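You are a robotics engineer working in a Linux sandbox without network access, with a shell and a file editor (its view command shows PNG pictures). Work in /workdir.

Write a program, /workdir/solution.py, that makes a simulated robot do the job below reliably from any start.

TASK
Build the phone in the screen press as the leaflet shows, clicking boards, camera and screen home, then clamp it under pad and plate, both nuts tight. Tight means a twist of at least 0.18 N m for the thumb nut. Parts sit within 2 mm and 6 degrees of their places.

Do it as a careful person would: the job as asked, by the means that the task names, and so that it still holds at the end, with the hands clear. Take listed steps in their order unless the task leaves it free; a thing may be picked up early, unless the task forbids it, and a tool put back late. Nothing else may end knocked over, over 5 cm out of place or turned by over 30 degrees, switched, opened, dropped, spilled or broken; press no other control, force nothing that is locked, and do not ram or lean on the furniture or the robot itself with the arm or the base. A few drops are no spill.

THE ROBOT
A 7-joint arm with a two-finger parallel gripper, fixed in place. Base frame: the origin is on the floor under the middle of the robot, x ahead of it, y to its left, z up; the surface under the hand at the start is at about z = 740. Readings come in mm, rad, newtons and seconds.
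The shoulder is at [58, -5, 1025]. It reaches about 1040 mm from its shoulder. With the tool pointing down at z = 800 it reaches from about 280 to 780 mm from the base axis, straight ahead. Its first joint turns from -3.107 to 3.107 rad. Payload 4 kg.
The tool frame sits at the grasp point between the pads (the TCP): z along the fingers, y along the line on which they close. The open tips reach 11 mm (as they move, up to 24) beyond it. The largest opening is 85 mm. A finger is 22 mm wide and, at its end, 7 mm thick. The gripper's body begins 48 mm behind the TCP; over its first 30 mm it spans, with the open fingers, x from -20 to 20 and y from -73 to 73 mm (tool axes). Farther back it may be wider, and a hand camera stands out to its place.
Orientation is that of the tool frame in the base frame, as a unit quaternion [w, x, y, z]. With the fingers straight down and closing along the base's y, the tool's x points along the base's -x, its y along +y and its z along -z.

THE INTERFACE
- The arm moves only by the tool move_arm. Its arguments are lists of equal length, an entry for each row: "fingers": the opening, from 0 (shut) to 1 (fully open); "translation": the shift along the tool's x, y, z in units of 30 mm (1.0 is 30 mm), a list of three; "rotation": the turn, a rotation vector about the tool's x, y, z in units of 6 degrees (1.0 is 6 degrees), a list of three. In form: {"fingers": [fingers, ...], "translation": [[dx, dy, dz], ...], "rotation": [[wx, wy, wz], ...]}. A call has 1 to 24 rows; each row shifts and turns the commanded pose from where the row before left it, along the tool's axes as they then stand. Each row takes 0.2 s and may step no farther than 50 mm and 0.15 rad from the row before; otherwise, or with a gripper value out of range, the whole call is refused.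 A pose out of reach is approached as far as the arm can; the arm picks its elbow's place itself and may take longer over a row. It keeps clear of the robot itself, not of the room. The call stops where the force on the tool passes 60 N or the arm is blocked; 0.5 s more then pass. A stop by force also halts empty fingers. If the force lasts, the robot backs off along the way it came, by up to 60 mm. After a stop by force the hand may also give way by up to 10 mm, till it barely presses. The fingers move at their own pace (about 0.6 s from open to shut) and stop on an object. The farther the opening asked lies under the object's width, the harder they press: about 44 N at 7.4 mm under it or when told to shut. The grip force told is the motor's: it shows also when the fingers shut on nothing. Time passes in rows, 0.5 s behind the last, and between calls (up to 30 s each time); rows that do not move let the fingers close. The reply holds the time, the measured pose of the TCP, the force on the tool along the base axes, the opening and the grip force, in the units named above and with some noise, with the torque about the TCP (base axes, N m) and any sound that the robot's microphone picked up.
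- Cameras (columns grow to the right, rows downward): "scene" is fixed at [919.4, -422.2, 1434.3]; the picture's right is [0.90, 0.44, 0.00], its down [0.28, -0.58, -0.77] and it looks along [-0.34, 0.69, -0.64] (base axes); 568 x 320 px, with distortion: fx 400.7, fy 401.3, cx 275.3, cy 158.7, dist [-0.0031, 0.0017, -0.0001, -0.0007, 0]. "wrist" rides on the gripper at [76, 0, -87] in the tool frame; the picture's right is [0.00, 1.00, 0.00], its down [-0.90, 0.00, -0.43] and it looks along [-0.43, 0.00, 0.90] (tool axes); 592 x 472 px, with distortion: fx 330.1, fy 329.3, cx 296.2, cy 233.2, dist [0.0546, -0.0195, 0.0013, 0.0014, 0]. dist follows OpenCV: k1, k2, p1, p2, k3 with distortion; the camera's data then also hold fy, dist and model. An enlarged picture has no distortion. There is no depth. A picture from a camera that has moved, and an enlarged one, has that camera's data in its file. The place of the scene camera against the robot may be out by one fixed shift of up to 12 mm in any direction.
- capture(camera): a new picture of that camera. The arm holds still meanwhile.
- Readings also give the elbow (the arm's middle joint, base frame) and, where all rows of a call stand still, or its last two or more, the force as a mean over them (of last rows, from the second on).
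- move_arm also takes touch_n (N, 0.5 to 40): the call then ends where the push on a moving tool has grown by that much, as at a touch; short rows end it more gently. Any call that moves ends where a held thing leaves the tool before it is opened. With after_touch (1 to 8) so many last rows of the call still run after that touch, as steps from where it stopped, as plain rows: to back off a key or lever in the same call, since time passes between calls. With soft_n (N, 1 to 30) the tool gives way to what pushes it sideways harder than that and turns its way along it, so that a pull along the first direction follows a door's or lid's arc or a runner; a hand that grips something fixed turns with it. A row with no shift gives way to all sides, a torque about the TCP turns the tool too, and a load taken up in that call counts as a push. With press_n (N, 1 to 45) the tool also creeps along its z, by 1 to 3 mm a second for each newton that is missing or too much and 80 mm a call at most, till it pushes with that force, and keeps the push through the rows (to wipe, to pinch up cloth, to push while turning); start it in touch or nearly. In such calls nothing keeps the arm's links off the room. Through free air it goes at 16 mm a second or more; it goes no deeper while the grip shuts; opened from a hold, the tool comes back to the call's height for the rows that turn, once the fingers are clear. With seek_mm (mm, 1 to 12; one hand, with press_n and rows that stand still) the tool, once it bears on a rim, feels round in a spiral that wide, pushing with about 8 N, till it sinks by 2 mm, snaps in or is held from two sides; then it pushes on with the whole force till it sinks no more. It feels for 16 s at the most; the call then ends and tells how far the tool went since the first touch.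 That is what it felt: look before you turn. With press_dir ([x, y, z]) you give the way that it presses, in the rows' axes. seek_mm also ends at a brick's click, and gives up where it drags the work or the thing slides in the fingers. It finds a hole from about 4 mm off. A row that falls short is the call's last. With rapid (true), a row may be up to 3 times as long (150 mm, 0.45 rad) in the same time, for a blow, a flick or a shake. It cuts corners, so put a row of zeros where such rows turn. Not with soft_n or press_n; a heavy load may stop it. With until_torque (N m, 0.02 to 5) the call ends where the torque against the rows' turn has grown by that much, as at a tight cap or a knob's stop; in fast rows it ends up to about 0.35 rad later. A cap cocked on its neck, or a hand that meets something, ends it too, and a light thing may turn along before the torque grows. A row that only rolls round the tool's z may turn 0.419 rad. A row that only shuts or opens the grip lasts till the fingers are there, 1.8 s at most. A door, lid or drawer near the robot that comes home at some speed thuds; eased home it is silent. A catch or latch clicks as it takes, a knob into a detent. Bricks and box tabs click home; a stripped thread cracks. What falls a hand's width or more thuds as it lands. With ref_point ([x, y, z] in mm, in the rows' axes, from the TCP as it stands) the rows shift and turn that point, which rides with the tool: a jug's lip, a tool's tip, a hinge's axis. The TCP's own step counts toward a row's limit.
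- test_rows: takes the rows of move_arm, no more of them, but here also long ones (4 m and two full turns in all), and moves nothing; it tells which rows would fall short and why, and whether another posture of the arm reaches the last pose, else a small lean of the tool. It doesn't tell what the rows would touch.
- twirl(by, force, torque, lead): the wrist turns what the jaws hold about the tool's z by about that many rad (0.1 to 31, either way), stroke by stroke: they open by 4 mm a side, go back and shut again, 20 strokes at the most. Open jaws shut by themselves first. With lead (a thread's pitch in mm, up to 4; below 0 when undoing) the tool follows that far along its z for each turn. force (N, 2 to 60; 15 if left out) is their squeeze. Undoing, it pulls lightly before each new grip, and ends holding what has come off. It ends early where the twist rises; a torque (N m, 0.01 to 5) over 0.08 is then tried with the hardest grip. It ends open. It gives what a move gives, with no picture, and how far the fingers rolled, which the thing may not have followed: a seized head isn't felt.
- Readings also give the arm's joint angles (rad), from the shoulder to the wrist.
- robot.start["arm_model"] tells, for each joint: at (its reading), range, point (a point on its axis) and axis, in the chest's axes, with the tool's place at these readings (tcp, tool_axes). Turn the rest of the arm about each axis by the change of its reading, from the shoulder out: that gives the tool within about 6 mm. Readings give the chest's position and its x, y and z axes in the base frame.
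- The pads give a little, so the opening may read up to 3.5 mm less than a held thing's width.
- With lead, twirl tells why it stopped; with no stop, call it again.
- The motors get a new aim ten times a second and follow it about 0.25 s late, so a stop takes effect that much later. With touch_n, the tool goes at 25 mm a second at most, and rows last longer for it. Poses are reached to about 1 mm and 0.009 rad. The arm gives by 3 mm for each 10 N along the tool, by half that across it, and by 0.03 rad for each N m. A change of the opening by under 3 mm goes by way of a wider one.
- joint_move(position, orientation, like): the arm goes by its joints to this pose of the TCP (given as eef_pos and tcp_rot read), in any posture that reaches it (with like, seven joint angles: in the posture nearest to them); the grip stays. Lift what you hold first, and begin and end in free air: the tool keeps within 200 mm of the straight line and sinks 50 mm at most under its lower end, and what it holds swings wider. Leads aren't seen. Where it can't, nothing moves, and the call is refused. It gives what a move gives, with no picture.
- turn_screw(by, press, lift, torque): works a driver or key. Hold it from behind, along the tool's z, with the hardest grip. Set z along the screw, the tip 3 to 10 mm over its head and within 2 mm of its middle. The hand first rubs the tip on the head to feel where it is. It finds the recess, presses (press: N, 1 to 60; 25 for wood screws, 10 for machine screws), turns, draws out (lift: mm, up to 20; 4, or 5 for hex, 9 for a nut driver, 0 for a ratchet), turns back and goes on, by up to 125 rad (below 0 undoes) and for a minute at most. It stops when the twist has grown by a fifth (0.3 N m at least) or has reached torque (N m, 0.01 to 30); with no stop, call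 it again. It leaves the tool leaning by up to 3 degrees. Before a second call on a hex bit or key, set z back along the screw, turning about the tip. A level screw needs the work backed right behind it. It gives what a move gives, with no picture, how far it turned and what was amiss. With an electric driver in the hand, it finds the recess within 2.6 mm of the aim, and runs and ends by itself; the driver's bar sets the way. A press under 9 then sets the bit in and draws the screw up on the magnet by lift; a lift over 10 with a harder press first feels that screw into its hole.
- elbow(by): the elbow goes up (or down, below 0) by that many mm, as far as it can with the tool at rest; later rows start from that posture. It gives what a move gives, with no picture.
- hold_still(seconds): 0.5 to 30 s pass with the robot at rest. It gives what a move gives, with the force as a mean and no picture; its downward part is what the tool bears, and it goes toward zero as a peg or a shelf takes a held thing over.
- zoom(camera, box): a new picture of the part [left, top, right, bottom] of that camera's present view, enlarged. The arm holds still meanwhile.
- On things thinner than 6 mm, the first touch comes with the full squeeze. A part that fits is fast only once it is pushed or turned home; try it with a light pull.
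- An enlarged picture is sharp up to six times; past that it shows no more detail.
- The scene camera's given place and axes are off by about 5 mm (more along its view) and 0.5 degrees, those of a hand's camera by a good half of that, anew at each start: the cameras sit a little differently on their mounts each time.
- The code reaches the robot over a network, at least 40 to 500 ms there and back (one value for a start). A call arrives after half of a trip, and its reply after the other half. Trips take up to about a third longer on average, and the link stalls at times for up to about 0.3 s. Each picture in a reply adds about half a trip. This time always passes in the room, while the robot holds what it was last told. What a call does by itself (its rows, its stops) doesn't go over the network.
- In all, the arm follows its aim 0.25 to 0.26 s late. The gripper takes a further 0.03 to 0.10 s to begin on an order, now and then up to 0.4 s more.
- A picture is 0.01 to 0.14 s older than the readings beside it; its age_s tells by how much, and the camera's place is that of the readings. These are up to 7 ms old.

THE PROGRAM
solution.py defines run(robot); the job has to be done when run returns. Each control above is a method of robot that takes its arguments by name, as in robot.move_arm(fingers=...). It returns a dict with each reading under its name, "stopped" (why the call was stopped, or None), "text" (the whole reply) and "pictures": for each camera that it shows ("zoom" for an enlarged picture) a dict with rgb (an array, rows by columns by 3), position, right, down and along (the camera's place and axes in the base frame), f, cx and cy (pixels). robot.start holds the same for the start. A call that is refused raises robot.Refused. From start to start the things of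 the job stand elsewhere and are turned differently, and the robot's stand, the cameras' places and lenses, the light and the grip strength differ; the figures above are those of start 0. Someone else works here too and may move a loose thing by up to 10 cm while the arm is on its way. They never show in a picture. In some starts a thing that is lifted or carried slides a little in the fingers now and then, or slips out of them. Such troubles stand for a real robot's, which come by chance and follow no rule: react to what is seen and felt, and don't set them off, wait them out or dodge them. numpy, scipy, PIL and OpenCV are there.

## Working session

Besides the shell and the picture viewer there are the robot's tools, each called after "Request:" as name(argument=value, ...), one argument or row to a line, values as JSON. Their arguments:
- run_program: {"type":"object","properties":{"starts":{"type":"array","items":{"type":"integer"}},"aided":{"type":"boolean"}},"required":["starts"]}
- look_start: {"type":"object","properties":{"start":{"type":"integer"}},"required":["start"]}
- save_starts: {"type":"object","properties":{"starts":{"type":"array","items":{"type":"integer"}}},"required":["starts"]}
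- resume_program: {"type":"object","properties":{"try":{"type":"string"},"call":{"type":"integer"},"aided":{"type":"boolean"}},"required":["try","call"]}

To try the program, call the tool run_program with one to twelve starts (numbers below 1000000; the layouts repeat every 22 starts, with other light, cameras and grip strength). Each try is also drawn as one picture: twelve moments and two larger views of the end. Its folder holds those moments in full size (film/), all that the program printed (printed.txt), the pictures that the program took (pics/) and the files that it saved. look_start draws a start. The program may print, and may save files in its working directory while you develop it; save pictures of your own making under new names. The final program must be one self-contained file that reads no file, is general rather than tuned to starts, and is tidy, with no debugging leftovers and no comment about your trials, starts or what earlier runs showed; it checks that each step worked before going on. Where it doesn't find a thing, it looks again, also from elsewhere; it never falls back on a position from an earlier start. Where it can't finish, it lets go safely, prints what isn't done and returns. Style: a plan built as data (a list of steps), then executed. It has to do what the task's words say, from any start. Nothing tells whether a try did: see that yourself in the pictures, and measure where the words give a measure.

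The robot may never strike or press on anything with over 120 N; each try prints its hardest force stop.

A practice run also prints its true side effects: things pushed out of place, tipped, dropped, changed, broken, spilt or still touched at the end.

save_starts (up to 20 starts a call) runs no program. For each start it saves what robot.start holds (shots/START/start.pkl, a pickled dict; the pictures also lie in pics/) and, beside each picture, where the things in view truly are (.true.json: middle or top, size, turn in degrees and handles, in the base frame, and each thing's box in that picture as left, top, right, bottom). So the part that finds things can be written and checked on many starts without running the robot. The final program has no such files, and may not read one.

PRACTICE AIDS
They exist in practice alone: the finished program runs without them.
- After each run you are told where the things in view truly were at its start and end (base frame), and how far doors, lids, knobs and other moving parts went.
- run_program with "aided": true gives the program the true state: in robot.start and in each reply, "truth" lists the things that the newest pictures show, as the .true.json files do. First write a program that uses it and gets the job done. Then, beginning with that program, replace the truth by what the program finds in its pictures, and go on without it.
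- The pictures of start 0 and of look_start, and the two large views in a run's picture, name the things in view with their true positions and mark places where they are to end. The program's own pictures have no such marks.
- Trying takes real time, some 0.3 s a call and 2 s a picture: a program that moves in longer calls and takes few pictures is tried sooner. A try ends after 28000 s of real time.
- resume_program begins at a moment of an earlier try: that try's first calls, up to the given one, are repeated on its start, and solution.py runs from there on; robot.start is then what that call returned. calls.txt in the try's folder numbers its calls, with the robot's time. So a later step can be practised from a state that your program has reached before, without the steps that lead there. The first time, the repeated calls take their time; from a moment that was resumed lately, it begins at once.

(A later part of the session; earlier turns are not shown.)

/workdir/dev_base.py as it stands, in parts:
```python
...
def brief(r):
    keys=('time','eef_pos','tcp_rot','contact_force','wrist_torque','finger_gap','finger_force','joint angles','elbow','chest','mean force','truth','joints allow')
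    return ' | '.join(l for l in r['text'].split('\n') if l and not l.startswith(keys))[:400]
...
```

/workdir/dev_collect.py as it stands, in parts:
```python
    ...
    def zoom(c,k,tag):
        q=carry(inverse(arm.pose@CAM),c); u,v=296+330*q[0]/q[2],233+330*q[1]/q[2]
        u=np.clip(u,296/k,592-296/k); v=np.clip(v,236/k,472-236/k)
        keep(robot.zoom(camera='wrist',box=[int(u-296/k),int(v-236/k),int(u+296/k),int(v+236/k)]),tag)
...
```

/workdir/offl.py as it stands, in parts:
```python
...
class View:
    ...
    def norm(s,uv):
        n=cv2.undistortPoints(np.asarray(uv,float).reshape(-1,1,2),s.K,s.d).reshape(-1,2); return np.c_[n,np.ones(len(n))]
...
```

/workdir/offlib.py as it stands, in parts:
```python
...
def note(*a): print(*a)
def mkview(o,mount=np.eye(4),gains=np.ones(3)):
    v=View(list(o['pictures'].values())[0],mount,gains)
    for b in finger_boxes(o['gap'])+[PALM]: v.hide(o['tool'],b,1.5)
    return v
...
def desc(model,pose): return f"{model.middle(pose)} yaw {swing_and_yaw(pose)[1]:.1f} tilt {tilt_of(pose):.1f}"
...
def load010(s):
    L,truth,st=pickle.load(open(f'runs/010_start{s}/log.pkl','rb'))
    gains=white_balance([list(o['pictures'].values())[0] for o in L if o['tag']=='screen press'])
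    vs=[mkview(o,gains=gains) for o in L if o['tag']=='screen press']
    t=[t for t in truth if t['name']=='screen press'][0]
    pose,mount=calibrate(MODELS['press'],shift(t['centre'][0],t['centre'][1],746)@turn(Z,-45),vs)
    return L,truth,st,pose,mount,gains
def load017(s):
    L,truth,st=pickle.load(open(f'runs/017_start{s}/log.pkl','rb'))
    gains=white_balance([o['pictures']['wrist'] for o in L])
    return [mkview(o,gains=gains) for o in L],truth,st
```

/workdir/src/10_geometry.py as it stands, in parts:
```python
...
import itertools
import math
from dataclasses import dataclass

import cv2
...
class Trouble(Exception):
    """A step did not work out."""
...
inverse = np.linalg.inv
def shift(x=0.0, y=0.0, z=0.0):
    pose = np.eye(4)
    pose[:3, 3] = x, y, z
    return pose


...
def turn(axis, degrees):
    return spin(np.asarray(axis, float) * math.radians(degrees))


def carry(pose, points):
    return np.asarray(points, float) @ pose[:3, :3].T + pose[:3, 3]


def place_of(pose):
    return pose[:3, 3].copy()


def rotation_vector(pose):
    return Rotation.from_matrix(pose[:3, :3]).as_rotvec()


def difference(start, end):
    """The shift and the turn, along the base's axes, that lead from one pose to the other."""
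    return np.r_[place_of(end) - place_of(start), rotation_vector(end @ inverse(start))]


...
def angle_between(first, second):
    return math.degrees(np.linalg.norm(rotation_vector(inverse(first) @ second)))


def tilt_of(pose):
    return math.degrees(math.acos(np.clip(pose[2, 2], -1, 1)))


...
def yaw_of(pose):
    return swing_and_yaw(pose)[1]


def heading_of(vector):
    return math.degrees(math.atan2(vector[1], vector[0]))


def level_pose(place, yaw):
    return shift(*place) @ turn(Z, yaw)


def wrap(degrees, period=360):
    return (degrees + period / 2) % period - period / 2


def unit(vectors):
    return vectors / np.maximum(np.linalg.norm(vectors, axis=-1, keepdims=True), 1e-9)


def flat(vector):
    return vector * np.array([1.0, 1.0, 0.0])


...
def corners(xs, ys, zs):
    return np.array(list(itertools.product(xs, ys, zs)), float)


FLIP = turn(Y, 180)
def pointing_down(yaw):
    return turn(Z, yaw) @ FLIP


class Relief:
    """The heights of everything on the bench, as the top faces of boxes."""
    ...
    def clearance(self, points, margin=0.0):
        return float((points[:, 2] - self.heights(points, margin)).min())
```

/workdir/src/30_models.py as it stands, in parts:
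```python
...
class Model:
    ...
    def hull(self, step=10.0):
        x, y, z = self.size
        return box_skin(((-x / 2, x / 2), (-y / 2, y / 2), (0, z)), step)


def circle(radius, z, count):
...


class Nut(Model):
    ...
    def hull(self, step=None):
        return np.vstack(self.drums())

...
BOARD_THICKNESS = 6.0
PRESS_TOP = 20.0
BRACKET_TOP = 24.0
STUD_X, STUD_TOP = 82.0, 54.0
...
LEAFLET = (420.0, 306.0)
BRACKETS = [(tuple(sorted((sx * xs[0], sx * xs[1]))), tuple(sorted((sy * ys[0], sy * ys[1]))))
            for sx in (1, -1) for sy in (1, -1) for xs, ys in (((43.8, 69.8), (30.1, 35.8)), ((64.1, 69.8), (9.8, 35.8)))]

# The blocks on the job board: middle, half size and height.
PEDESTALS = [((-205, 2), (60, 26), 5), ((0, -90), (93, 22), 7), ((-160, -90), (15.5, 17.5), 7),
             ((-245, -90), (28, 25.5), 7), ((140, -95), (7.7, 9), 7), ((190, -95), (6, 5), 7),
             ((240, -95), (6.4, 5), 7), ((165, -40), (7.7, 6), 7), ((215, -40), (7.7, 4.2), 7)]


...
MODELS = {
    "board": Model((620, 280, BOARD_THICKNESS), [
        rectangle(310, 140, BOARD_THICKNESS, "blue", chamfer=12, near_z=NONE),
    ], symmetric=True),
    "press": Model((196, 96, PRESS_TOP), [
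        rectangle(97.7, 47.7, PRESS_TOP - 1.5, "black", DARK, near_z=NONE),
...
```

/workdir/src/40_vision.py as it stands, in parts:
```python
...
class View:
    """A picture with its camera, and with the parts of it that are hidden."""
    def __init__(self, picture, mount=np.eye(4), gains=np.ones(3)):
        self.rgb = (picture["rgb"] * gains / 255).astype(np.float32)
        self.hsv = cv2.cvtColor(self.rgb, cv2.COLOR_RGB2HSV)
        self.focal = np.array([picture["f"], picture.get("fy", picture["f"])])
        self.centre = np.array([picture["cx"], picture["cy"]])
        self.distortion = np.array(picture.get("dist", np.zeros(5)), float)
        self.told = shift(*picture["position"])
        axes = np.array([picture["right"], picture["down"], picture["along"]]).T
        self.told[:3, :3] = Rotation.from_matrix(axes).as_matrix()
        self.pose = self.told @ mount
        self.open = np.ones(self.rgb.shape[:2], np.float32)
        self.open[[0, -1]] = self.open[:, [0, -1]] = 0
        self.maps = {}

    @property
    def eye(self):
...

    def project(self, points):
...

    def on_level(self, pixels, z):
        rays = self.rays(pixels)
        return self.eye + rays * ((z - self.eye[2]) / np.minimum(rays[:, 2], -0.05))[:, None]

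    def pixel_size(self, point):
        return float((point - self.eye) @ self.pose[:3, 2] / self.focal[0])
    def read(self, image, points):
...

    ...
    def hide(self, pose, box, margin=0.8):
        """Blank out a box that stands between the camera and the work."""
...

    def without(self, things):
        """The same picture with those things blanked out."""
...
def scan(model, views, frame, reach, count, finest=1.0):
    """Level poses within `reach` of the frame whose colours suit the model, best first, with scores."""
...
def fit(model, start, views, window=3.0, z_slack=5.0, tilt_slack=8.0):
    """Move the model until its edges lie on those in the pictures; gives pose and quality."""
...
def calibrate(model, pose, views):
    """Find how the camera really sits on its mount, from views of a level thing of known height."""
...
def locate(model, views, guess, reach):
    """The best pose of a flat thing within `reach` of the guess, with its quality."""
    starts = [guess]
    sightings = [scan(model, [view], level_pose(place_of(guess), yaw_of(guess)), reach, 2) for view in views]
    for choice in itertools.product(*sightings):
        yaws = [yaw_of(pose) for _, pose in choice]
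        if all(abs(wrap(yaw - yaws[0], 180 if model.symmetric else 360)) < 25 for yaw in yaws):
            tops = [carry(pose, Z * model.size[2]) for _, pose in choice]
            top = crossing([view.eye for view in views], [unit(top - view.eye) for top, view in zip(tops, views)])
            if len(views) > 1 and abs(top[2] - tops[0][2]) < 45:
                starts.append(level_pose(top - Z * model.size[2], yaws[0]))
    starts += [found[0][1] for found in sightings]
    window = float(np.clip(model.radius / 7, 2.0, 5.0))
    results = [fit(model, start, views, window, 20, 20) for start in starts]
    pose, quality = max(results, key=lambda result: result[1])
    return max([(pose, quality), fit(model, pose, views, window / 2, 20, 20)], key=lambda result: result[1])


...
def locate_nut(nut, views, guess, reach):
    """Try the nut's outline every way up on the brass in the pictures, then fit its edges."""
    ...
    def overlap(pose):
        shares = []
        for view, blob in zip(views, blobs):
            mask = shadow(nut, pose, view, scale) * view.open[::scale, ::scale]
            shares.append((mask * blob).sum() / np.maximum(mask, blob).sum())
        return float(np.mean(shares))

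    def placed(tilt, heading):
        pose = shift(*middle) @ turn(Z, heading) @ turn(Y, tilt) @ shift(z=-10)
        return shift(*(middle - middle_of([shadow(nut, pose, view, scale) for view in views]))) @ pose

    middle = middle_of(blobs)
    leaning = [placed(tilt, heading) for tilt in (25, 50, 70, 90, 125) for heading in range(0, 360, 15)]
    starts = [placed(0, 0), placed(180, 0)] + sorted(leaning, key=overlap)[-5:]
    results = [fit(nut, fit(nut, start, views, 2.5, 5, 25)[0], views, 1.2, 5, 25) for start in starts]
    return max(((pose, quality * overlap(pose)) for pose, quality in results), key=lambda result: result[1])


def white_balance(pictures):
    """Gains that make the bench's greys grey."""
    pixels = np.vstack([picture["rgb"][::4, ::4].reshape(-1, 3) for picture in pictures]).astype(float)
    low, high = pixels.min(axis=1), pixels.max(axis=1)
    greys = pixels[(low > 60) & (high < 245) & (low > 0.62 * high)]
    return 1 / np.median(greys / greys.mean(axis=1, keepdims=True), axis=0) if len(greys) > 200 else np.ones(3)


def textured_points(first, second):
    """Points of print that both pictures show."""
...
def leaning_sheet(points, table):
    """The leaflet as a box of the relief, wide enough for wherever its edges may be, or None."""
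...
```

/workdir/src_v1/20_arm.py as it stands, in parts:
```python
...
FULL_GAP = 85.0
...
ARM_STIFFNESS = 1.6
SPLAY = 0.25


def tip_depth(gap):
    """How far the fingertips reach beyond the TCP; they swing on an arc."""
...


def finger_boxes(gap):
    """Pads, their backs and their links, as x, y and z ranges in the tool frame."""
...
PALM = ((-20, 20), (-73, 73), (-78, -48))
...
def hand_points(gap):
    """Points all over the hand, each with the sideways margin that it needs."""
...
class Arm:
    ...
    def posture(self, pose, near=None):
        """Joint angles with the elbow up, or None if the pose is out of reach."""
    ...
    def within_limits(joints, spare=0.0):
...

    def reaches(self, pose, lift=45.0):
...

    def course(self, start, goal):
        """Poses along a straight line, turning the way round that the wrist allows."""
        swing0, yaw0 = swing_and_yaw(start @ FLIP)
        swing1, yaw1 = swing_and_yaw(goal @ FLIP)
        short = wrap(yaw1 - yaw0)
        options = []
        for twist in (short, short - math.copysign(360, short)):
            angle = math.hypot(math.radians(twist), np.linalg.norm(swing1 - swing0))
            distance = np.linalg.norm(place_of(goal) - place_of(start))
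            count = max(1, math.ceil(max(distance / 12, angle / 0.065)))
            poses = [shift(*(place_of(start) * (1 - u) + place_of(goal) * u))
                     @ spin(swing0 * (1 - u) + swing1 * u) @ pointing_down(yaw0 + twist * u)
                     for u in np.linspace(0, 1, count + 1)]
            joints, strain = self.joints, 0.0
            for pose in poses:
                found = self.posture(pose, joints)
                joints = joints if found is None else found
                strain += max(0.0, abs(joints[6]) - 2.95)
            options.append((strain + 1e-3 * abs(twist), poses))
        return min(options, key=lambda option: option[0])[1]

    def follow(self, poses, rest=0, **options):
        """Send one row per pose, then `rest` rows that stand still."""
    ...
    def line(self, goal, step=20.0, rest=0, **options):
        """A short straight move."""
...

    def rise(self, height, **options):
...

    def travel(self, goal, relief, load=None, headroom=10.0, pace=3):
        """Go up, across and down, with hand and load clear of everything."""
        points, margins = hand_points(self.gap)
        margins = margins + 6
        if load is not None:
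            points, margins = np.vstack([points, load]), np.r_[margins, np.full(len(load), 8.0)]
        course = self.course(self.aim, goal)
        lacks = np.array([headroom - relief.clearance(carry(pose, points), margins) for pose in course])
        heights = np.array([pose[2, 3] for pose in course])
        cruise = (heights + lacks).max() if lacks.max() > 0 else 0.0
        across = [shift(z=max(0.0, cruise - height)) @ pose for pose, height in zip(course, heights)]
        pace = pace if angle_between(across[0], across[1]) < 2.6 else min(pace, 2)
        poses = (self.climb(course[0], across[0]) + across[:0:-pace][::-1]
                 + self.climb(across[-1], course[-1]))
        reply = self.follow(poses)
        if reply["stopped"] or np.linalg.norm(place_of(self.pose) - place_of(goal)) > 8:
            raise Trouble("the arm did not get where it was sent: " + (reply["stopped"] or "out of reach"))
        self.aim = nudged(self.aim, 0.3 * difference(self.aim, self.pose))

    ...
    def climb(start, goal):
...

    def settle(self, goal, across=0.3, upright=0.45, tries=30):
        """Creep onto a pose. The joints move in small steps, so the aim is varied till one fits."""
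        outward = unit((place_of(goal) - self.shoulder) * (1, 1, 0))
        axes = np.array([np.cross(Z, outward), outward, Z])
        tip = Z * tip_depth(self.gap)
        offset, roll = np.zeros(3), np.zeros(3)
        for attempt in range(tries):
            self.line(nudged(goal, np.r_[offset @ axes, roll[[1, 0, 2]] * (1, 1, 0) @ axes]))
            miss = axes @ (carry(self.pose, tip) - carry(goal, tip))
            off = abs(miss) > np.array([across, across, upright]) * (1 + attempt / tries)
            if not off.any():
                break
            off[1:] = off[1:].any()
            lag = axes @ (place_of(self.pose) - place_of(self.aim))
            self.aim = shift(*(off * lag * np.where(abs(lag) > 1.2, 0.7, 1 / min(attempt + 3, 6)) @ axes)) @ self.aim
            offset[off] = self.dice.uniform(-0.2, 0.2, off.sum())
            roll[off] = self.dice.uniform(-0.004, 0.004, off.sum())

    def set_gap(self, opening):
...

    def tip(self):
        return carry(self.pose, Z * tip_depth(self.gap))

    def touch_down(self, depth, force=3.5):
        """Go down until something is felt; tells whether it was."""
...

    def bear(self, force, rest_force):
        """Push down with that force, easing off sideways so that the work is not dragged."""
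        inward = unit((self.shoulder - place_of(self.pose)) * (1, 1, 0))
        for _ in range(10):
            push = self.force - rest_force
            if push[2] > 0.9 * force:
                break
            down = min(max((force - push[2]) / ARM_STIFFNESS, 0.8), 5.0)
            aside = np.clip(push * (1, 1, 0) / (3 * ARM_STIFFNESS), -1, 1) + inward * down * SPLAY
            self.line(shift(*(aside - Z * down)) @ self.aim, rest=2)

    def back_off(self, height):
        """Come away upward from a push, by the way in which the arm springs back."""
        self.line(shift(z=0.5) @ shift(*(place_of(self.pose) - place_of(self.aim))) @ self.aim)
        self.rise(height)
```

```bash
cd /workdir; grep -h "twirl" runs/016_start*/printed.txt | head -4; python - <<'E'
def sub(f,a,b,n=1):
    s=open(f).read(); assert a in s,(f,a); open(f,'w').write(s.replace(a,b,n))
v='src/40_vision.py'
sub(v,'''        self.rgb = (picture["rgb"] * gains / 255).astype(np.float32)
        self.hsv = cv2.cvtColor(self.rgb, cv2.COLOR_RGB2HSV)
        self.focal''','''        self.raw = picture["rgb"]
        self.focal''')
sub(v,'''        self.pose = self.told @ mount
        self.open = np.ones(self.rgb.shape[:2], np.float32)
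        self.open[[0, -1]] = self.open[:, [0, -1]] = 0
        self.maps = {}
''','''        self.open = np.ones(self.raw.shape[:2], np.float32)
        self.open[[0, -1]] = self.open[:, [0, -1]] = 0
        self.correct(mount, gains)

    def correct(self, mount, gains):
        """Allow for the way the camera sits on its mount and for its colour cast."""
        self.pose = self.told @ mount
        self.rgb = (self.raw * gains / 255).astype(np.float32)
        self.hsv = cv2.cvtColor(self.rgb, cv2.COLOR_RGB2HSV)
        self.maps = {}
''')
sub(v,'''    def on_level(self, pixels, z):
        rays = self.rays(pixels)
        return self.eye + rays * ((z - self.eye[2]) / np.minimum(rays[:, 2], -0.05))[:, None]

''','')
sub(v,'''def white_balance(pictures):''','''def white_balance(views):''')
sub(v,'''[picture["rgb"][::4, ::4].reshape(-1, 3) for picture in pictures]''','''[view.raw[::4, ::4].reshape(-1, 3) for view in views]''')
sub(v,'''    """The best pose of a flat thing within `reach` of the guess, with its quality."""
''','''    """The best pose of a thing within `reach` of the guess, with its quality."""
    if isinstance(model, Nut):
        return locate_nut(model, views, guess, reach)
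''')
sub(v,'''    return max(((pose, quality * overlap(pose)) for pose, quality in results), key=lambda result: result[1])
''','''    pose, quality = max(((pose, quality * overlap(pose)) for pose, quality in results), key=lambda result: result[1])
    return level_pose(place_of(pose), heading_of(pose[:3, 2])) @ turn(Y, tilt_of(pose)), quality / overlap(pose) ** 0.5
''')
sub(v,"shares.append((mask * blob).sum() / np.maximum(mask, blob).sum())\n        return float(np.mean(shares))","shares.append((mask * blob).sum() / np.maximum(mask, blob).sum())\n        return max(float(np.mean(shares)), 0.01)")
sub('offlib.py',"gains=white_balance([list(o['pictures'].values())[0] for o in L if o['tag']=='screen press'])","gains=white_balance([mkview(o) for o in L if o['tag']=='screen press'])")
sub('offlib.py',"gains=white_balance([o['pictures']['wrist'] for o in L])","gains=white_balance([mkview(o) for o in L])")
a='src/20_arm.py'
sub(a,'''    def course(self, start, goal):
        """Poses along a straight line, turning the way round that the wrist allows."""''','''    def course(self, start, goal, bow):
        """Poses along a line that bows toward the robot, turning the way round that the wrist allows."""''')
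sub(a,'''            distance = np.linalg.norm(place_of(goal) - place_of(start))
            count = max(1, math.ceil(max(distance / 12, angle / 0.065)))
            poses = [shift(*(place_of(start) * (1 - u) + place_of(goal) * u))
''','''            distance = np.linalg.norm(place_of(goal) - place_of(start)) + 4 * bow
            count = max(1, math.ceil(max(distance / 12, angle / 0.065)))
            poses = [shift(*(place_of(start) * (1 - u) + place_of(goal) * u + 4 * u * (1 - u) * bow * inward))
''')
sub(a,'''        short = wrap(yaw1 - yaw0)
''','''        short = wrap(yaw1 - yaw0)
        inward = -unit(flat(place_of(start) + place_of(goal)))
''')
sub(a,'''        course = self.course(self.aim, goal)
        lacks = np.array([headroom - relief.clearance(carry(pose, points), margins) for pose in course])
        heights = np.array([pose[2, 3] for pose in course])
        cruise = (heights + lacks).max() if lacks.max() > 0 else 0.0
        across = [shift(z=max(0.0, cruise - height)) @ pose for pose, height in zip(course, heights)]
        pace = pace if angle_between(across[0], across[1]) < 2.6 else min(pace, 2)
        poses = (self.climb(course[0], across[0]) + across[:0:-pace][::-1]
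                 + self.climb(across[-1], course[-1]))
        reply = self.follow(poses)
        if reply["stopped"] or np.linalg.norm(place_of(self.pose) - place_of(goal)) > 8:
            raise Trouble("the arm did not get where it was sent: " + (reply["stopped"] or "out of reach"))
''','''        for bow in (0, 70, 160):
            course = self.course(self.aim, goal, bow)
            lacks = np.array([headroom - relief.clearance(carry(pose, points), margins) for pose in course])
            heights = np.array([pose[2, 3] for pose in course])
            cruise = (heights + lacks).max() if lacks.max() > 0 else 0.0
            across = [shift(z=max(0.0, cruise - height)) @ pose for pose, height in zip(course, heights)]
            if all(self.within_limits(self.posture(pose), (0, 0, -9)) for pose in across[1:]):
                break
        pace = 3 if angle_between(across[0], across[1]) < 2.6 else 2
        reply = self.follow(self.climb(course[0], across[0]) + across[:0:-pace][::-1]
                            + self.climb(across[-1], course[-1]))
        if reply["stopped"] or np.linalg.norm(place_of(self.pose) - place_of(goal)) > 8:
            raise Trouble("the arm was stopped on its way: " + (reply["stopped"] or "out of reach"))
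''')
sub(a,"load=None, headroom=10.0, pace=3):","load=None, headroom=10.0):")
sub(a,"unit((place_of(goal) - self.shoulder) * (1, 1, 0))","unit(flat(place_of(goal) - self.shoulder))")
sub(a,"unit((self.shoulder - place_of(self.pose)) * (1, 1, 0))","unit(flat(self.shoulder - place_of(self.pose)))")
sub(a,"np.clip(push * (1, 1, 0) / (3","np.clip(flat(push) / (3")
sub(a,'''        self.line(shift(z=0.5) @ shift(*(place_of(self.pose) - place_of(self.aim))) @ self.aim)
        self.rise(height)
''','''        self.line(shift(z=0.5) @ shift(*(place_of(self.pose) - place_of(self.aim))) @ self.aim)
        self.rise(height)

    def twirl(self, angle, torque):
        """Turn a nut down; gives the angle turned and whether the twist rose to the torque."""
        reply = self.read(self.robot.twirl(by=angle, force=20, lead=THREAD_PITCH, torque=torque))
        note('   twirl', angle, torque, brief(reply), [key for key in reply if 'roll' in key])
        self.aim, self.opening = self.pose, min(self.gap, FULL_GAP)
        rolled = re.search(r"fingers rolled: (-?[\\d.]+)", reply["text"])
        return float(rolled[1]) if rolled else 0.0, "rose to the torque" in reply["text"]
''')
sub(a,"SPLAY = 0.25\n","SPLAY = 0.25\nTHREAD_PITCH = 1.0\n")
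sub('src/10_geometry.py',"import math\n","import math\nimport re\n")
m='src/30_models.py'
sub(m,'''PEDESTALS = [((-205, 2), (60, 26), 5), ((0, -90), (93, 22), 7), ((-160, -90), (15.5, 17.5), 7),
             ((-245, -90), (28, 25.5), 7), ((140, -95), (7.7, 9), 7), ((190, -95), (6, 5), 7),
             ((240, -95), (6.4, 5), 7), ((165, -40), (7.7, 6), 7), ((215, -40), (7.7, 4.2), 7)]
''','''BLOCKS = {
    "screen": ((-205, 2), (60, 26), 5),
    "plate": ((0, -90), (93, 22), 7),
    "main board": ((-160, -90), (15.5, 17.5), 7),
    "battery": ((-245, -90), (28, 25.5), 7),
    "charging board": ((140, -95), (7.7, 9), 7),
    "camera": ((190, -95), (6, 5), 7),
    "card reader": ((240, -95), (6.4, 5), 7),
    "speaker": ((165, -40), (7.7, 6), 7),
    "motor": ((215, -40), (7.7, 4.2), 7),
}
''')
sub(m,"# The blocks on the job board: middle, half size and height.","# The blocks that the job board has for its parts: middle, half size and height.")
E
cat > src/50_bench.py <<'E'
# --------------------------------------------------------------------- bench

NOMINAL_TABLE = 740.0
PRESS_ON_BOARD = shift(0, 40, BOARD_THICKNESS)
EASY_REACH = 720.0


@dataclass(eq=False)
class Thing:
    """`grounded`: it lies level on something whose height is known. `fitted`: it is in its place."""
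    name: str
    model: Model
    pose: np.ndarray = None
    grounded: bool = False
    fitted: bool = False
    doubted: bool = False

    @property
    def middle(self):
        return self.model.middle(self.pose)


def top_box(frame, xs, ys, z):
    return frame @ shift(np.mean(xs), np.mean(ys), z), (np.ptp(xs) / 2, np.ptp(ys) / 2)


class Bench:
    """Where everything was last seen."""

    def __init__(self, names):
        self.things = {name: Thing(name, MODELS[name.rstrip(" 12")]) for name in ("press", *names)}
        self.press = self.things["press"]
        self.press.fitted = True
        self.board = self.leaflet = None

    def known(self, *without):
        return [thing for thing in self.things.values() if thing.pose is not None and thing not in without]

    def relief(self, *without):
        boxes = [MODELS["board"].top(self.board), self.leaflet]
        boxes += [(self.board @ shift(x, y, BOARD_THICKNESS + height), half) for (x, y), half, height in BLOCKS.values()]
        if self.press not in without:
            boxes += [top_box(self.press.pose, xs, ys, BRACKET_TOP) for xs, ys in BRACKETS]
            boxes += [(self.press.pose @ shift(side * STUD_X, 0, STUD_TOP), (4, 4)) for side in (1, -1)]
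        return Relief(self.board[2, 3], boxes + [thing.model.top(thing.pose) for thing in self.known(*without)])

    def higher(self, thing, pose):
        """The things that would hide parts of it, if it lay there."""
        return [other for other in self.known(thing) if other.middle[2] > thing.model.middle(pose)[2] + 1]

    def lying_on(self, thing):
        top = Relief(-math.inf, [thing.model.top(thing.pose)])
        return [other for other in self.higher(thing, thing.pose)
                if -3 < top.clearance(carry(other.pose, other.model.hull(4)), -0.5) < 8]

    def free_spots(self, thing):
        """Level poses on the board with room for the thing, the roomy and handy ones first."""
        cell = 4.0
        xs, ys = (np.arange(-half, half + 1, cell) for half in MODELS["board"].size[:2] / 2)
        grid = carry(self.board, corners(xs, ys, [BOARD_THICKNESS]))
        taken = abs(self.relief(thing).heights(grid, cell / 2) - grid[:, 2]) > 0.5
        spots = []
        for yaw, border, penalty in [(yaw, *room) for yaw in (0, 90) for room in ((24, 0), (13, 120), (4, 400))]:
            size = (thing.model.size[:2] + 2 * border)[::-1 if yaw == 0 else 1]
            blocked = cv2.dilate(taken.reshape(len(xs), -1).astype(np.uint8),
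                                 np.ones(tuple(np.ceil(size[::-1] / cell).astype(int) | 1), np.uint8),
                                 borderType=cv2.BORDER_CONSTANT, borderValue=1)
            for point in grid[blocked.ravel() == 0]:
                far = max(np.linalg.norm(flat(point)) - EASY_REACH, 0)
                spots.append((penalty + np.linalg.norm(point - thing.middle) + 6 * far, yaw, point))
        chosen = []
        for _, yaw, point in sorted(spots, key=lambda spot: spot[0]):
            if len(chosen) < 24 and all(yaw != other or np.linalg.norm(point - place) > 25 for other, place in chosen):
                chosen.append((yaw, point))
        return [level_pose(point, yaw_of(self.board) + yaw) for yaw, point in chosen]


class Eyes:
    """Aims the hand camera and takes its pictures."""

    def __init__(self, robot, arm, bench):
        self.robot, self.arm, self.bench = robot, arm, bench
        self.lens = View(robot.start["pictures"]["wrist"])
        self.camera = inverse(arm.pose) @ self.lens.told
        self.frame = np.array(self.lens.rgb.shape[1::-1])
        self.mount = np.eye(4)
        self.gains = np.ones(3)

    def pixels(self, tool, points):
        self.lens.pose = tool @ self.camera @ self.mount
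        return self.lens.project(np.asarray(points, float))

    def snap(self, points=None):
        """A picture, enlarged so that it just holds the points."""
        if points is None:
            picture = self.robot.capture(camera="wrist")["pictures"]["wrist"]
        else:
            pixels = np.clip(self.pixels(self.arm.pose, points), 0, self.frame)
            half = self.frame / 2 * np.clip((np.ptp(pixels, axis=0) / self.frame).max(), 1 / 5, 0.95)
            middle = np.clip((pixels.min(axis=0) + pixels.max(axis=0)) / 2, half, self.frame - half)
            box = np.r_[middle - half, middle + half].astype(int).tolist()
            picture = self.robot.zoom(camera="wrist", box=box)["pictures"]["zoom"]
        view = View(picture, self.mount, self.gains)
        for box in finger_boxes(self.arm.gap) + [PALM]:
            view.hide(self.arm.pose, box, 0.4)
        return view

    def tool_for(self, eye, yaw, lean):
        tool = pointing_down(yaw) @ turn(Y, lean)
        return shift(*(eye - carry(tool, place_of(self.camera)))) @ tool

    def overview(self, eye, point):
        """A picture from high above all things, from as near to that place as the arm gets."""
        for pull in range(0, 330, 30):
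            nearer = eye - pull * unit(flat(eye))
            sight = unit(point - nearer)
            lean = math.degrees(math.acos(self.camera[2, 2]) - math.acos(-sight[2]))
            tool = self.tool_for(nearer, heading_of(sight), lean)
            if self.arm.reaches(tool, 0):
                break
        self.arm.travel(tool, Relief(NOMINAL_TABLE + LEAFLET[1] - 30, []))
        return self.snap()

    def vantages(self, point, distance, prefer):
        """Two tool poses that show the point from its left and right, turned as nearly like `prefer` as may be."""
        relief = self.bench.relief()
        hand, margins = hand_points(self.arm.gap)
        options = [(angle_between(pointing_down(yaw) @ turn(Y, lean), prefer) + 2 * abs(lean) + 90 * (0.3 - ahead),
                    yaw, lean, ahead)
                   for yaw in yaw_of(prefer @ FLIP) + np.arange(0, 360, 15)
                   for lean in (0, 15, 30, 45, -15) for ahead in (0.3, 0.0, -0.2, 0.55)]
        for _, yaw, lean, ahead in sorted(options, key=lambda option: option[0] + 999 * (option[3] > 0.3)):
            eyes = point + carry(pointing_down(yaw), distance * np.array([(ahead, 0.36, -1), (ahead, -0.36, -1)]))
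            poses = [self.tool_for(eye, yaw, lean) for eye in eyes]
            sights = np.vstack([np.linspace(point + Z * 12, eye, 30)[6:] for eye in eyes])
            if (0.18 < self.pixels(poses[0], point)[1] / self.frame[1] < 0.56
                    and all(self.arm.reaches(pose, 10) for pose in poses)
                    and all(relief.clearance(carry(pose, hand), margins + 8) > 10 for pose in poses)
                    and relief.clearance(sights) > 0):
                return sorted(poses, key=lambda pose: np.linalg.norm(place_of(pose) - place_of(self.arm.aim)))
        raise Trouble("there is no place from which to look")

    def look(self, point, radius, aside=0.0):
        """Two enlarged pictures of a disc round the point; `aside` turns the camera from its usual heading."""
        if self.arm.opening < FULL_GAP:
            self.arm.open_clear(self.bench.relief())
        prefer = pointing_down(yaw_of(self.bench.board) - 90 + aside)
        views = []
        for pose in self.vantages(point, np.clip(2.3 * radius, 170, 360), prefer):
            self.arm.travel(pose, self.bench.relief())
            views.append(self.snap(point + circle(radius, 0, 12)))
        return views


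E
python - <<'E'
def sub(f,a,b,n=1):
    s=open(f).read(); assert a in s,(f,a); open(f,'w').write(s.replace(a,b,n))
sub('/workdir/src/20_arm.py','''    def tip(self):''','''    def open_clear(self, relief):
        """Rise until the fingers can open wide, and open them."""
        hands = [hand_points(gap) for gap in np.linspace(self.gap, FULL_GAP, 6)]
        lack = 6 - min(relief.clearance(carry(self.aim, points), margins + 4) for points, margins in hands)
        if lack > 0:
            self.rise(min(lack, 60))
        self.set_gap(FULL_GAP)

    def tip(self):''')
E
cat > src/60_finder.py <<'E'
# ------------------------------------------------------------------- finding

# Where the camera stands and what it looks at, in the job board's frame. The last two show the leaflet.
SURVEY = [((-430, 0, 450), (-230, 0, 0)), ((-170, 0, 450), (30, 0, 0)), ((90, -20, 450), (290, 0, 0)),
          ((-80, 0, 450), (-280, 0, 0)), ((330, -40, 450), (130, 0, 0)),
          ((280, -110, 450), (-20, 240, 100)), ((170, -110, 450), (-20, 240, 100))]
SEARCH_AREA = (470, 270)
SURE = 0.3


def facing_away(pose):
    """The level pose of the press or board that has its y away from the robot."""
    return level_pose(place_of(pose), yaw_of(pose) + 180 * (pose[:3, 1] @ flat(place_of(pose)) < 0))


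def fit_level(model, pose, views, window):
    return fit(model, pose, views, window, 0.01, 0.01)


class Finder:
    """Finds things and keeps the bench up to date."""

    def __init__(self, robot, arm, bench, eyes):
        self.robot, self.arm, self.bench, self.eyes = robot, arm, bench, eyes

    def press_sightings(self):
        """Where the press seems to be: in the scene picture, then in pictures from above."""
        frames = [turn(Z, heading) @ shift(z=NOMINAL_TABLE) for heading in (20, 60, -20, -60, 100, -100)]
        from_above = (self.eyes.overview(*carry(frame, [(560, 130, 460), (560, -80, 0)])) for frame in frames)
        for view in itertools.chain([View(self.robot.capture(camera="scene")["pictures"]["scene"])], from_above):
            score, pose = scan(MODELS["press"], [view], shift(400, 0, NOMINAL_TABLE + BOARD_THICKNESS), 650, 1)[0]
            if score > 0.55:
                yield facing_away(pose)

    def survey(self):
        """Find press, job board and leaflet; gives pictures of the whole bench."""
        bench, eyes = self.bench, self.eyes
        self.arm.set_gap(FULL_GAP)
        for guess in self.press_sightings():
            views = [eyes.overview(*carry(guess @ inverse(PRESS_ON_BOARD), station)) for station in SURVEY]
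            eyes.gains = white_balance(views)
            for view in views:
                view.correct(eyes.mount, eyes.gains)
            pose, quality = max((locate(MODELS["press"], [views[1], views[k]], guess, 45) for k in (4, 6)),
                                key=lambda result: result[1])
            note('press', desc(pose), 'q', quality, 'gains', eyes.gains)
            if quality > SURE:
                break
        else:
            raise Trouble("the press is nowhere to be seen")
        bench.press.pose = facing_away(pose)
        bench.board = bench.press.pose @ inverse(PRESS_ON_BOARD)
        points = textured_points(*views[-2:])
        points = points[(points[:, 2] > pose[2, 3] + 25) & (np.linalg.norm(points - place_of(pose), axis=1) < 600)]
        anywhere_behind = bench.board @ shift(0, 160, 0) @ turn(X, 60) @ shift(y=LEAFLET[1] / 2), (330, LEAFLET[1] / 2)
        bench.leaflet = leaning_sheet(points, bench.board[2, 3]) or anywhere_behind
        note('leaflet', desc(inverse(bench.board) @ bench.leaflet[0]), bench.leaflet[1])
        return views[:-2]

    def feel_press(self):
        """The height of the press's top, by touch."""
        arm, press = self.arm, self.bench.press
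        arm.set_gap(0)
        heights = []
        for x in (-25, 25):
            start = 18 if not heights else heights[0] - press.pose[2, 3] - PRESS_TOP + 6
            tool = press.pose @ shift(x, 0, PRESS_TOP + start + tip_depth(0)) @ pointing_down(-90)
            arm.travel(tool, self.bench.relief(), headroom=-10 if heights else 14)
            rest_force = arm.rest_force()
            if not arm.touch_down(36):
                raise Trouble("the press is not where it was seen")
            arm.bear(3, rest_force)
            heights.append(arm.tip()[2])
            arm.back_off(6)
        arm.rise(50)
        note('touch', np.array(heights))
        return np.mean(heights) if np.ptp(heights) < 1.5 else min(heights)

    def get_bearings(self):
        """Survey the bench, calibrate the hand camera on the press and look at every thing."""
        bench, eyes, press = self.bench, self.eyes, self.bench.press
        survey = self.survey()
        views = [view for aside in (-90, 0, 90) for view in eyes.look(carry(press.pose, Z * PRESS_TOP), 100, aside)]
        press.pose[2, 3] = self.feel_press() - PRESS_TOP
        press.pose, eyes.mount = calibrate(press.model, fit_level(press.model, press.pose, views, 8)[0], views)
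        quality = fit_level(press.model, press.pose, views, 1)[1]
        note('press', desc(press.pose), 'q', quality, 'mount', place_of(eyes.mount), np.degrees(rotation_vector(eyes.mount)))
        if quality < SURE:
            eyes.mount = np.eye(4)
            raise Trouble("the hand camera could not be calibrated")
        for view in survey:
            view.correct(eyes.mount, eyes.gains)
        board = press.pose @ inverse(PRESS_ON_BOARD)
        starts = [(board, 4)] + [(pose, 14) for _, pose in scan(MODELS["board"], survey, board, 120, 2)]
        board, quality = max((fit_level(MODELS["board"], pose, survey, window) for pose, window in starts),
                             key=lambda result: result[1])
        bench.board = facing_away(board)
        note('board', desc(inverse(press.pose) @ bench.board), 'q', quality)
        for thing in bench.things.values():
            if thing is not press:
                self.try_guesses(thing, self.first_guesses(thing, survey))

    def first_guesses(self, thing, survey):
        """What looks like the thing in the survey; for one too small for that, its block on the job board."""
        board, guesses = self.bench.board, []
        if thing.model.radius > 16:
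            guesses += [pose for _, pose in scan(thing.model, survey, board @ shift(z=8), SEARCH_AREA, 6, 2.0)]
        if thing.name in BLOCKS:
            (x, y), _, height = BLOCKS[thing.name]
            guesses.insert(min(len(guesses), 2), board @ shift(x, y, BOARD_THICKNESS + height))
        return guesses

    def try_guesses(self, thing, guesses, reach=18):
        """Look closely at one guess after the other until the thing is seen."""
        for guess in guesses:
            under_leaflet = Relief(0, [self.bench.leaflet]).heights(place_of(guess)[None])[0] > guess[2, 3] + 15
            if not under_leaflet and not self.taken(thing, guess) and self.inspect(thing, guess, reach):
                return True
        return False

    def taken(self, thing, pose):
        """Whether another thing is known to be just there."""
        return any(np.linalg.norm(other.middle - thing.model.middle(pose)) < 14
                   for other in self.bench.known(thing) if other.model is thing.model)

    def inspect(self, thing, guess, reach, aside=0.0):
        """Look closely; if the thing is there, note how it lies."""
        model = thing.model
        try:
            views = self.eyes.look(model.middle(guess), model.radius + reach + 2, aside)
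        except Trouble:
            return False
        results = [(*locate(model, views, guess, reach), views)]
        cover = [other for other in self.bench.higher(thing, results[0][0] if results[0][1] > SURE else guess)
                 if np.linalg.norm(other.middle - place_of(guess)) < model.radius + other.model.radius]
        if cover:
            views = [view.without(cover) for view in views]
            results.append((*locate(model, views, guess, reach), views))
        pose, quality, views = max(results, key=lambda result: result[1])
        note('  look', thing.name, 'q', quality, against_truth(thing, pose))
        if quality < SURE or self.taken(thing, pose):
            return False
        thing.pose, thing.grounded = pose, False
        self.ground(thing, views, quality)
        return True

    def ground(self, thing, views, quality):
        """Set the pose level on what is under the thing, if the pictures agree."""
        level = level_pose(place_of(thing.pose), yaw_of(thing.pose))
        under = self.bench.relief(thing, *self.bench.higher(thing, thing.pose))
        heights = under.heights(carry(level, thing.model.hull(5) * 0.7))
        heights = np.unique(heights[abs(heights - level[2, 3]) < 6].round(2))
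        if tilt_of(thing.pose) < 12 and 0 < len(heights) < 5:
            pose, level_quality = max((fit_level(thing.model, shift(z=z - level[2, 3]) @ level, views, 1.5) for z in heights),
                                      key=lambda result: result[1])
            note('       level q', level_quality, 'dz', pose[2, 3] - level[2, 3], 'tilt', tilt_of(thing.pose), against_truth(thing, pose))
            if level_quality > 0.8 * quality:
                thing.pose, thing.grounded = pose, True

    def comb(self, thing, point):
        """Search the surroundings of a point."""
        model = thing.model
        try:
            views = self.eyes.look(point, 120 + model.radius)
        except Trouble:
            return False
        relief = self.bench.relief(thing)
        results = []
        for height in (8, BOARD_THICKNESS + PRESS_TOP + 4):
            frame = level_pose((*point[:2], self.bench.board[2, 3] + height), yaw_of(self.bench.board))
            for score, guess in scan(model, views, frame, 125, 8, 1.5):
                if abs(relief.heights(place_of(guess)[None], 8)[0] - guess[2, 3]) < 22:
                    pose, quality = (guess, 1.0) if isinstance(model, Nut) else locate(model, views, guess, 10)
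                    results.append((quality * score, pose))
        note('  comb', thing.name, [(round(q, 2), place_of(p).round()) for q, p in sorted(results, key=lambda r: -r[0])[:4]])
        return self.try_guesses(thing, [pose for _, pose in sorted(results, key=lambda result: -result[0])[:4]])

    def find(self, thing):
        """Look where the thing was last seen, then round there, then all over the bench."""
        board = self.bench.board
        places = [carry(board, (x, y, BOARD_THICKNESS)) for x in (-360, -180, 0, 180, 360) for y in (-110, 90)]
        if thing.pose is not None:
            last = thing.pose
            if self.inspect(thing, last, 8) or self.inspect(thing, last, 25, 70):
                return
            places = [place_of(last)] + sorted(places, key=lambda place: np.linalg.norm(place - place_of(last)))
        if not any(self.comb(thing, place) for place in places):
            raise Trouble(f"the {thing.name} is nowhere to be seen")

    def review(self):
        """Measure the press and the housing anew; gives pictures of them."""
        bench, press = self.bench, self.bench.press
        before, inside = press.pose, [thing for thing in bench.known(press) if thing.fitted]
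        for aside in (0, 60, 0):
            views = self.eyes.look(carry(press.pose, Z * PRESS_TOP), 80, aside)
            pose, quality = fit_level(press.model, press.pose, [view.without(inside) for view in views], 4)
            note('  review press q', quality, difference(press.pose, pose) * (1, 1, 1, 57, 57, 57))
            if quality > 0.8 * SURE:
                break
            if aside:
                self.find(press)
                press.pose = facing_away(shift(z=before[2, 3] - press.pose[2, 3]) @ press.pose)
        else:
            raise Trouble("the press cannot be made out")
        press.pose = pose
        for thing in inside:
            thing.pose = pose @ inverse(before) @ thing.pose
        return views


E
python - <<'E'
def sub(f,a,b,n=1):
    s=open(f).read(); assert a in s,(f,a); open(f,'w').write(s.replace(a,b,n))
sub('/workdir/src/20_arm.py','''    def tip(self):''','''    def rest_force(self):
        self.follow([self.aim], rest=2)
        return self.force

    def tip(self):''')
E
```

```text
twirl [81.86  2.2  31.2 ] yaw -179.7 tilt 2.2 40.8 [ 0.14  0.13 -0.11] [0.0, 0.0, -0.01] -2.567 fingers rolled: 6.283 | strokes: 3
twirl [82.07  1.58 28.58] yaw 169.3 tilt 1.4 40.6 [-0.13  0.01  0.06] [-0.01, 0.0, 0.01] -2.733 fingers rolled: 15.882 | strokes: 6
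twirl [82.46  2.34 27.08] yaw 170.1 tilt 1.5 40.7 [-0.19  0.06 -0.04] [0.0, -0.01, -0.01] -2.723 fingers rolled: 15.882 | strokes: 6
twirl [82.48  1.38 24.27] yaw 160.2 tilt 1.0 38.4 [ 0.26 -0.25 -0.09] [-0.01, 0.01, 0.02] -2.887 fingers rolled: 16.057 | strokes: 6
```

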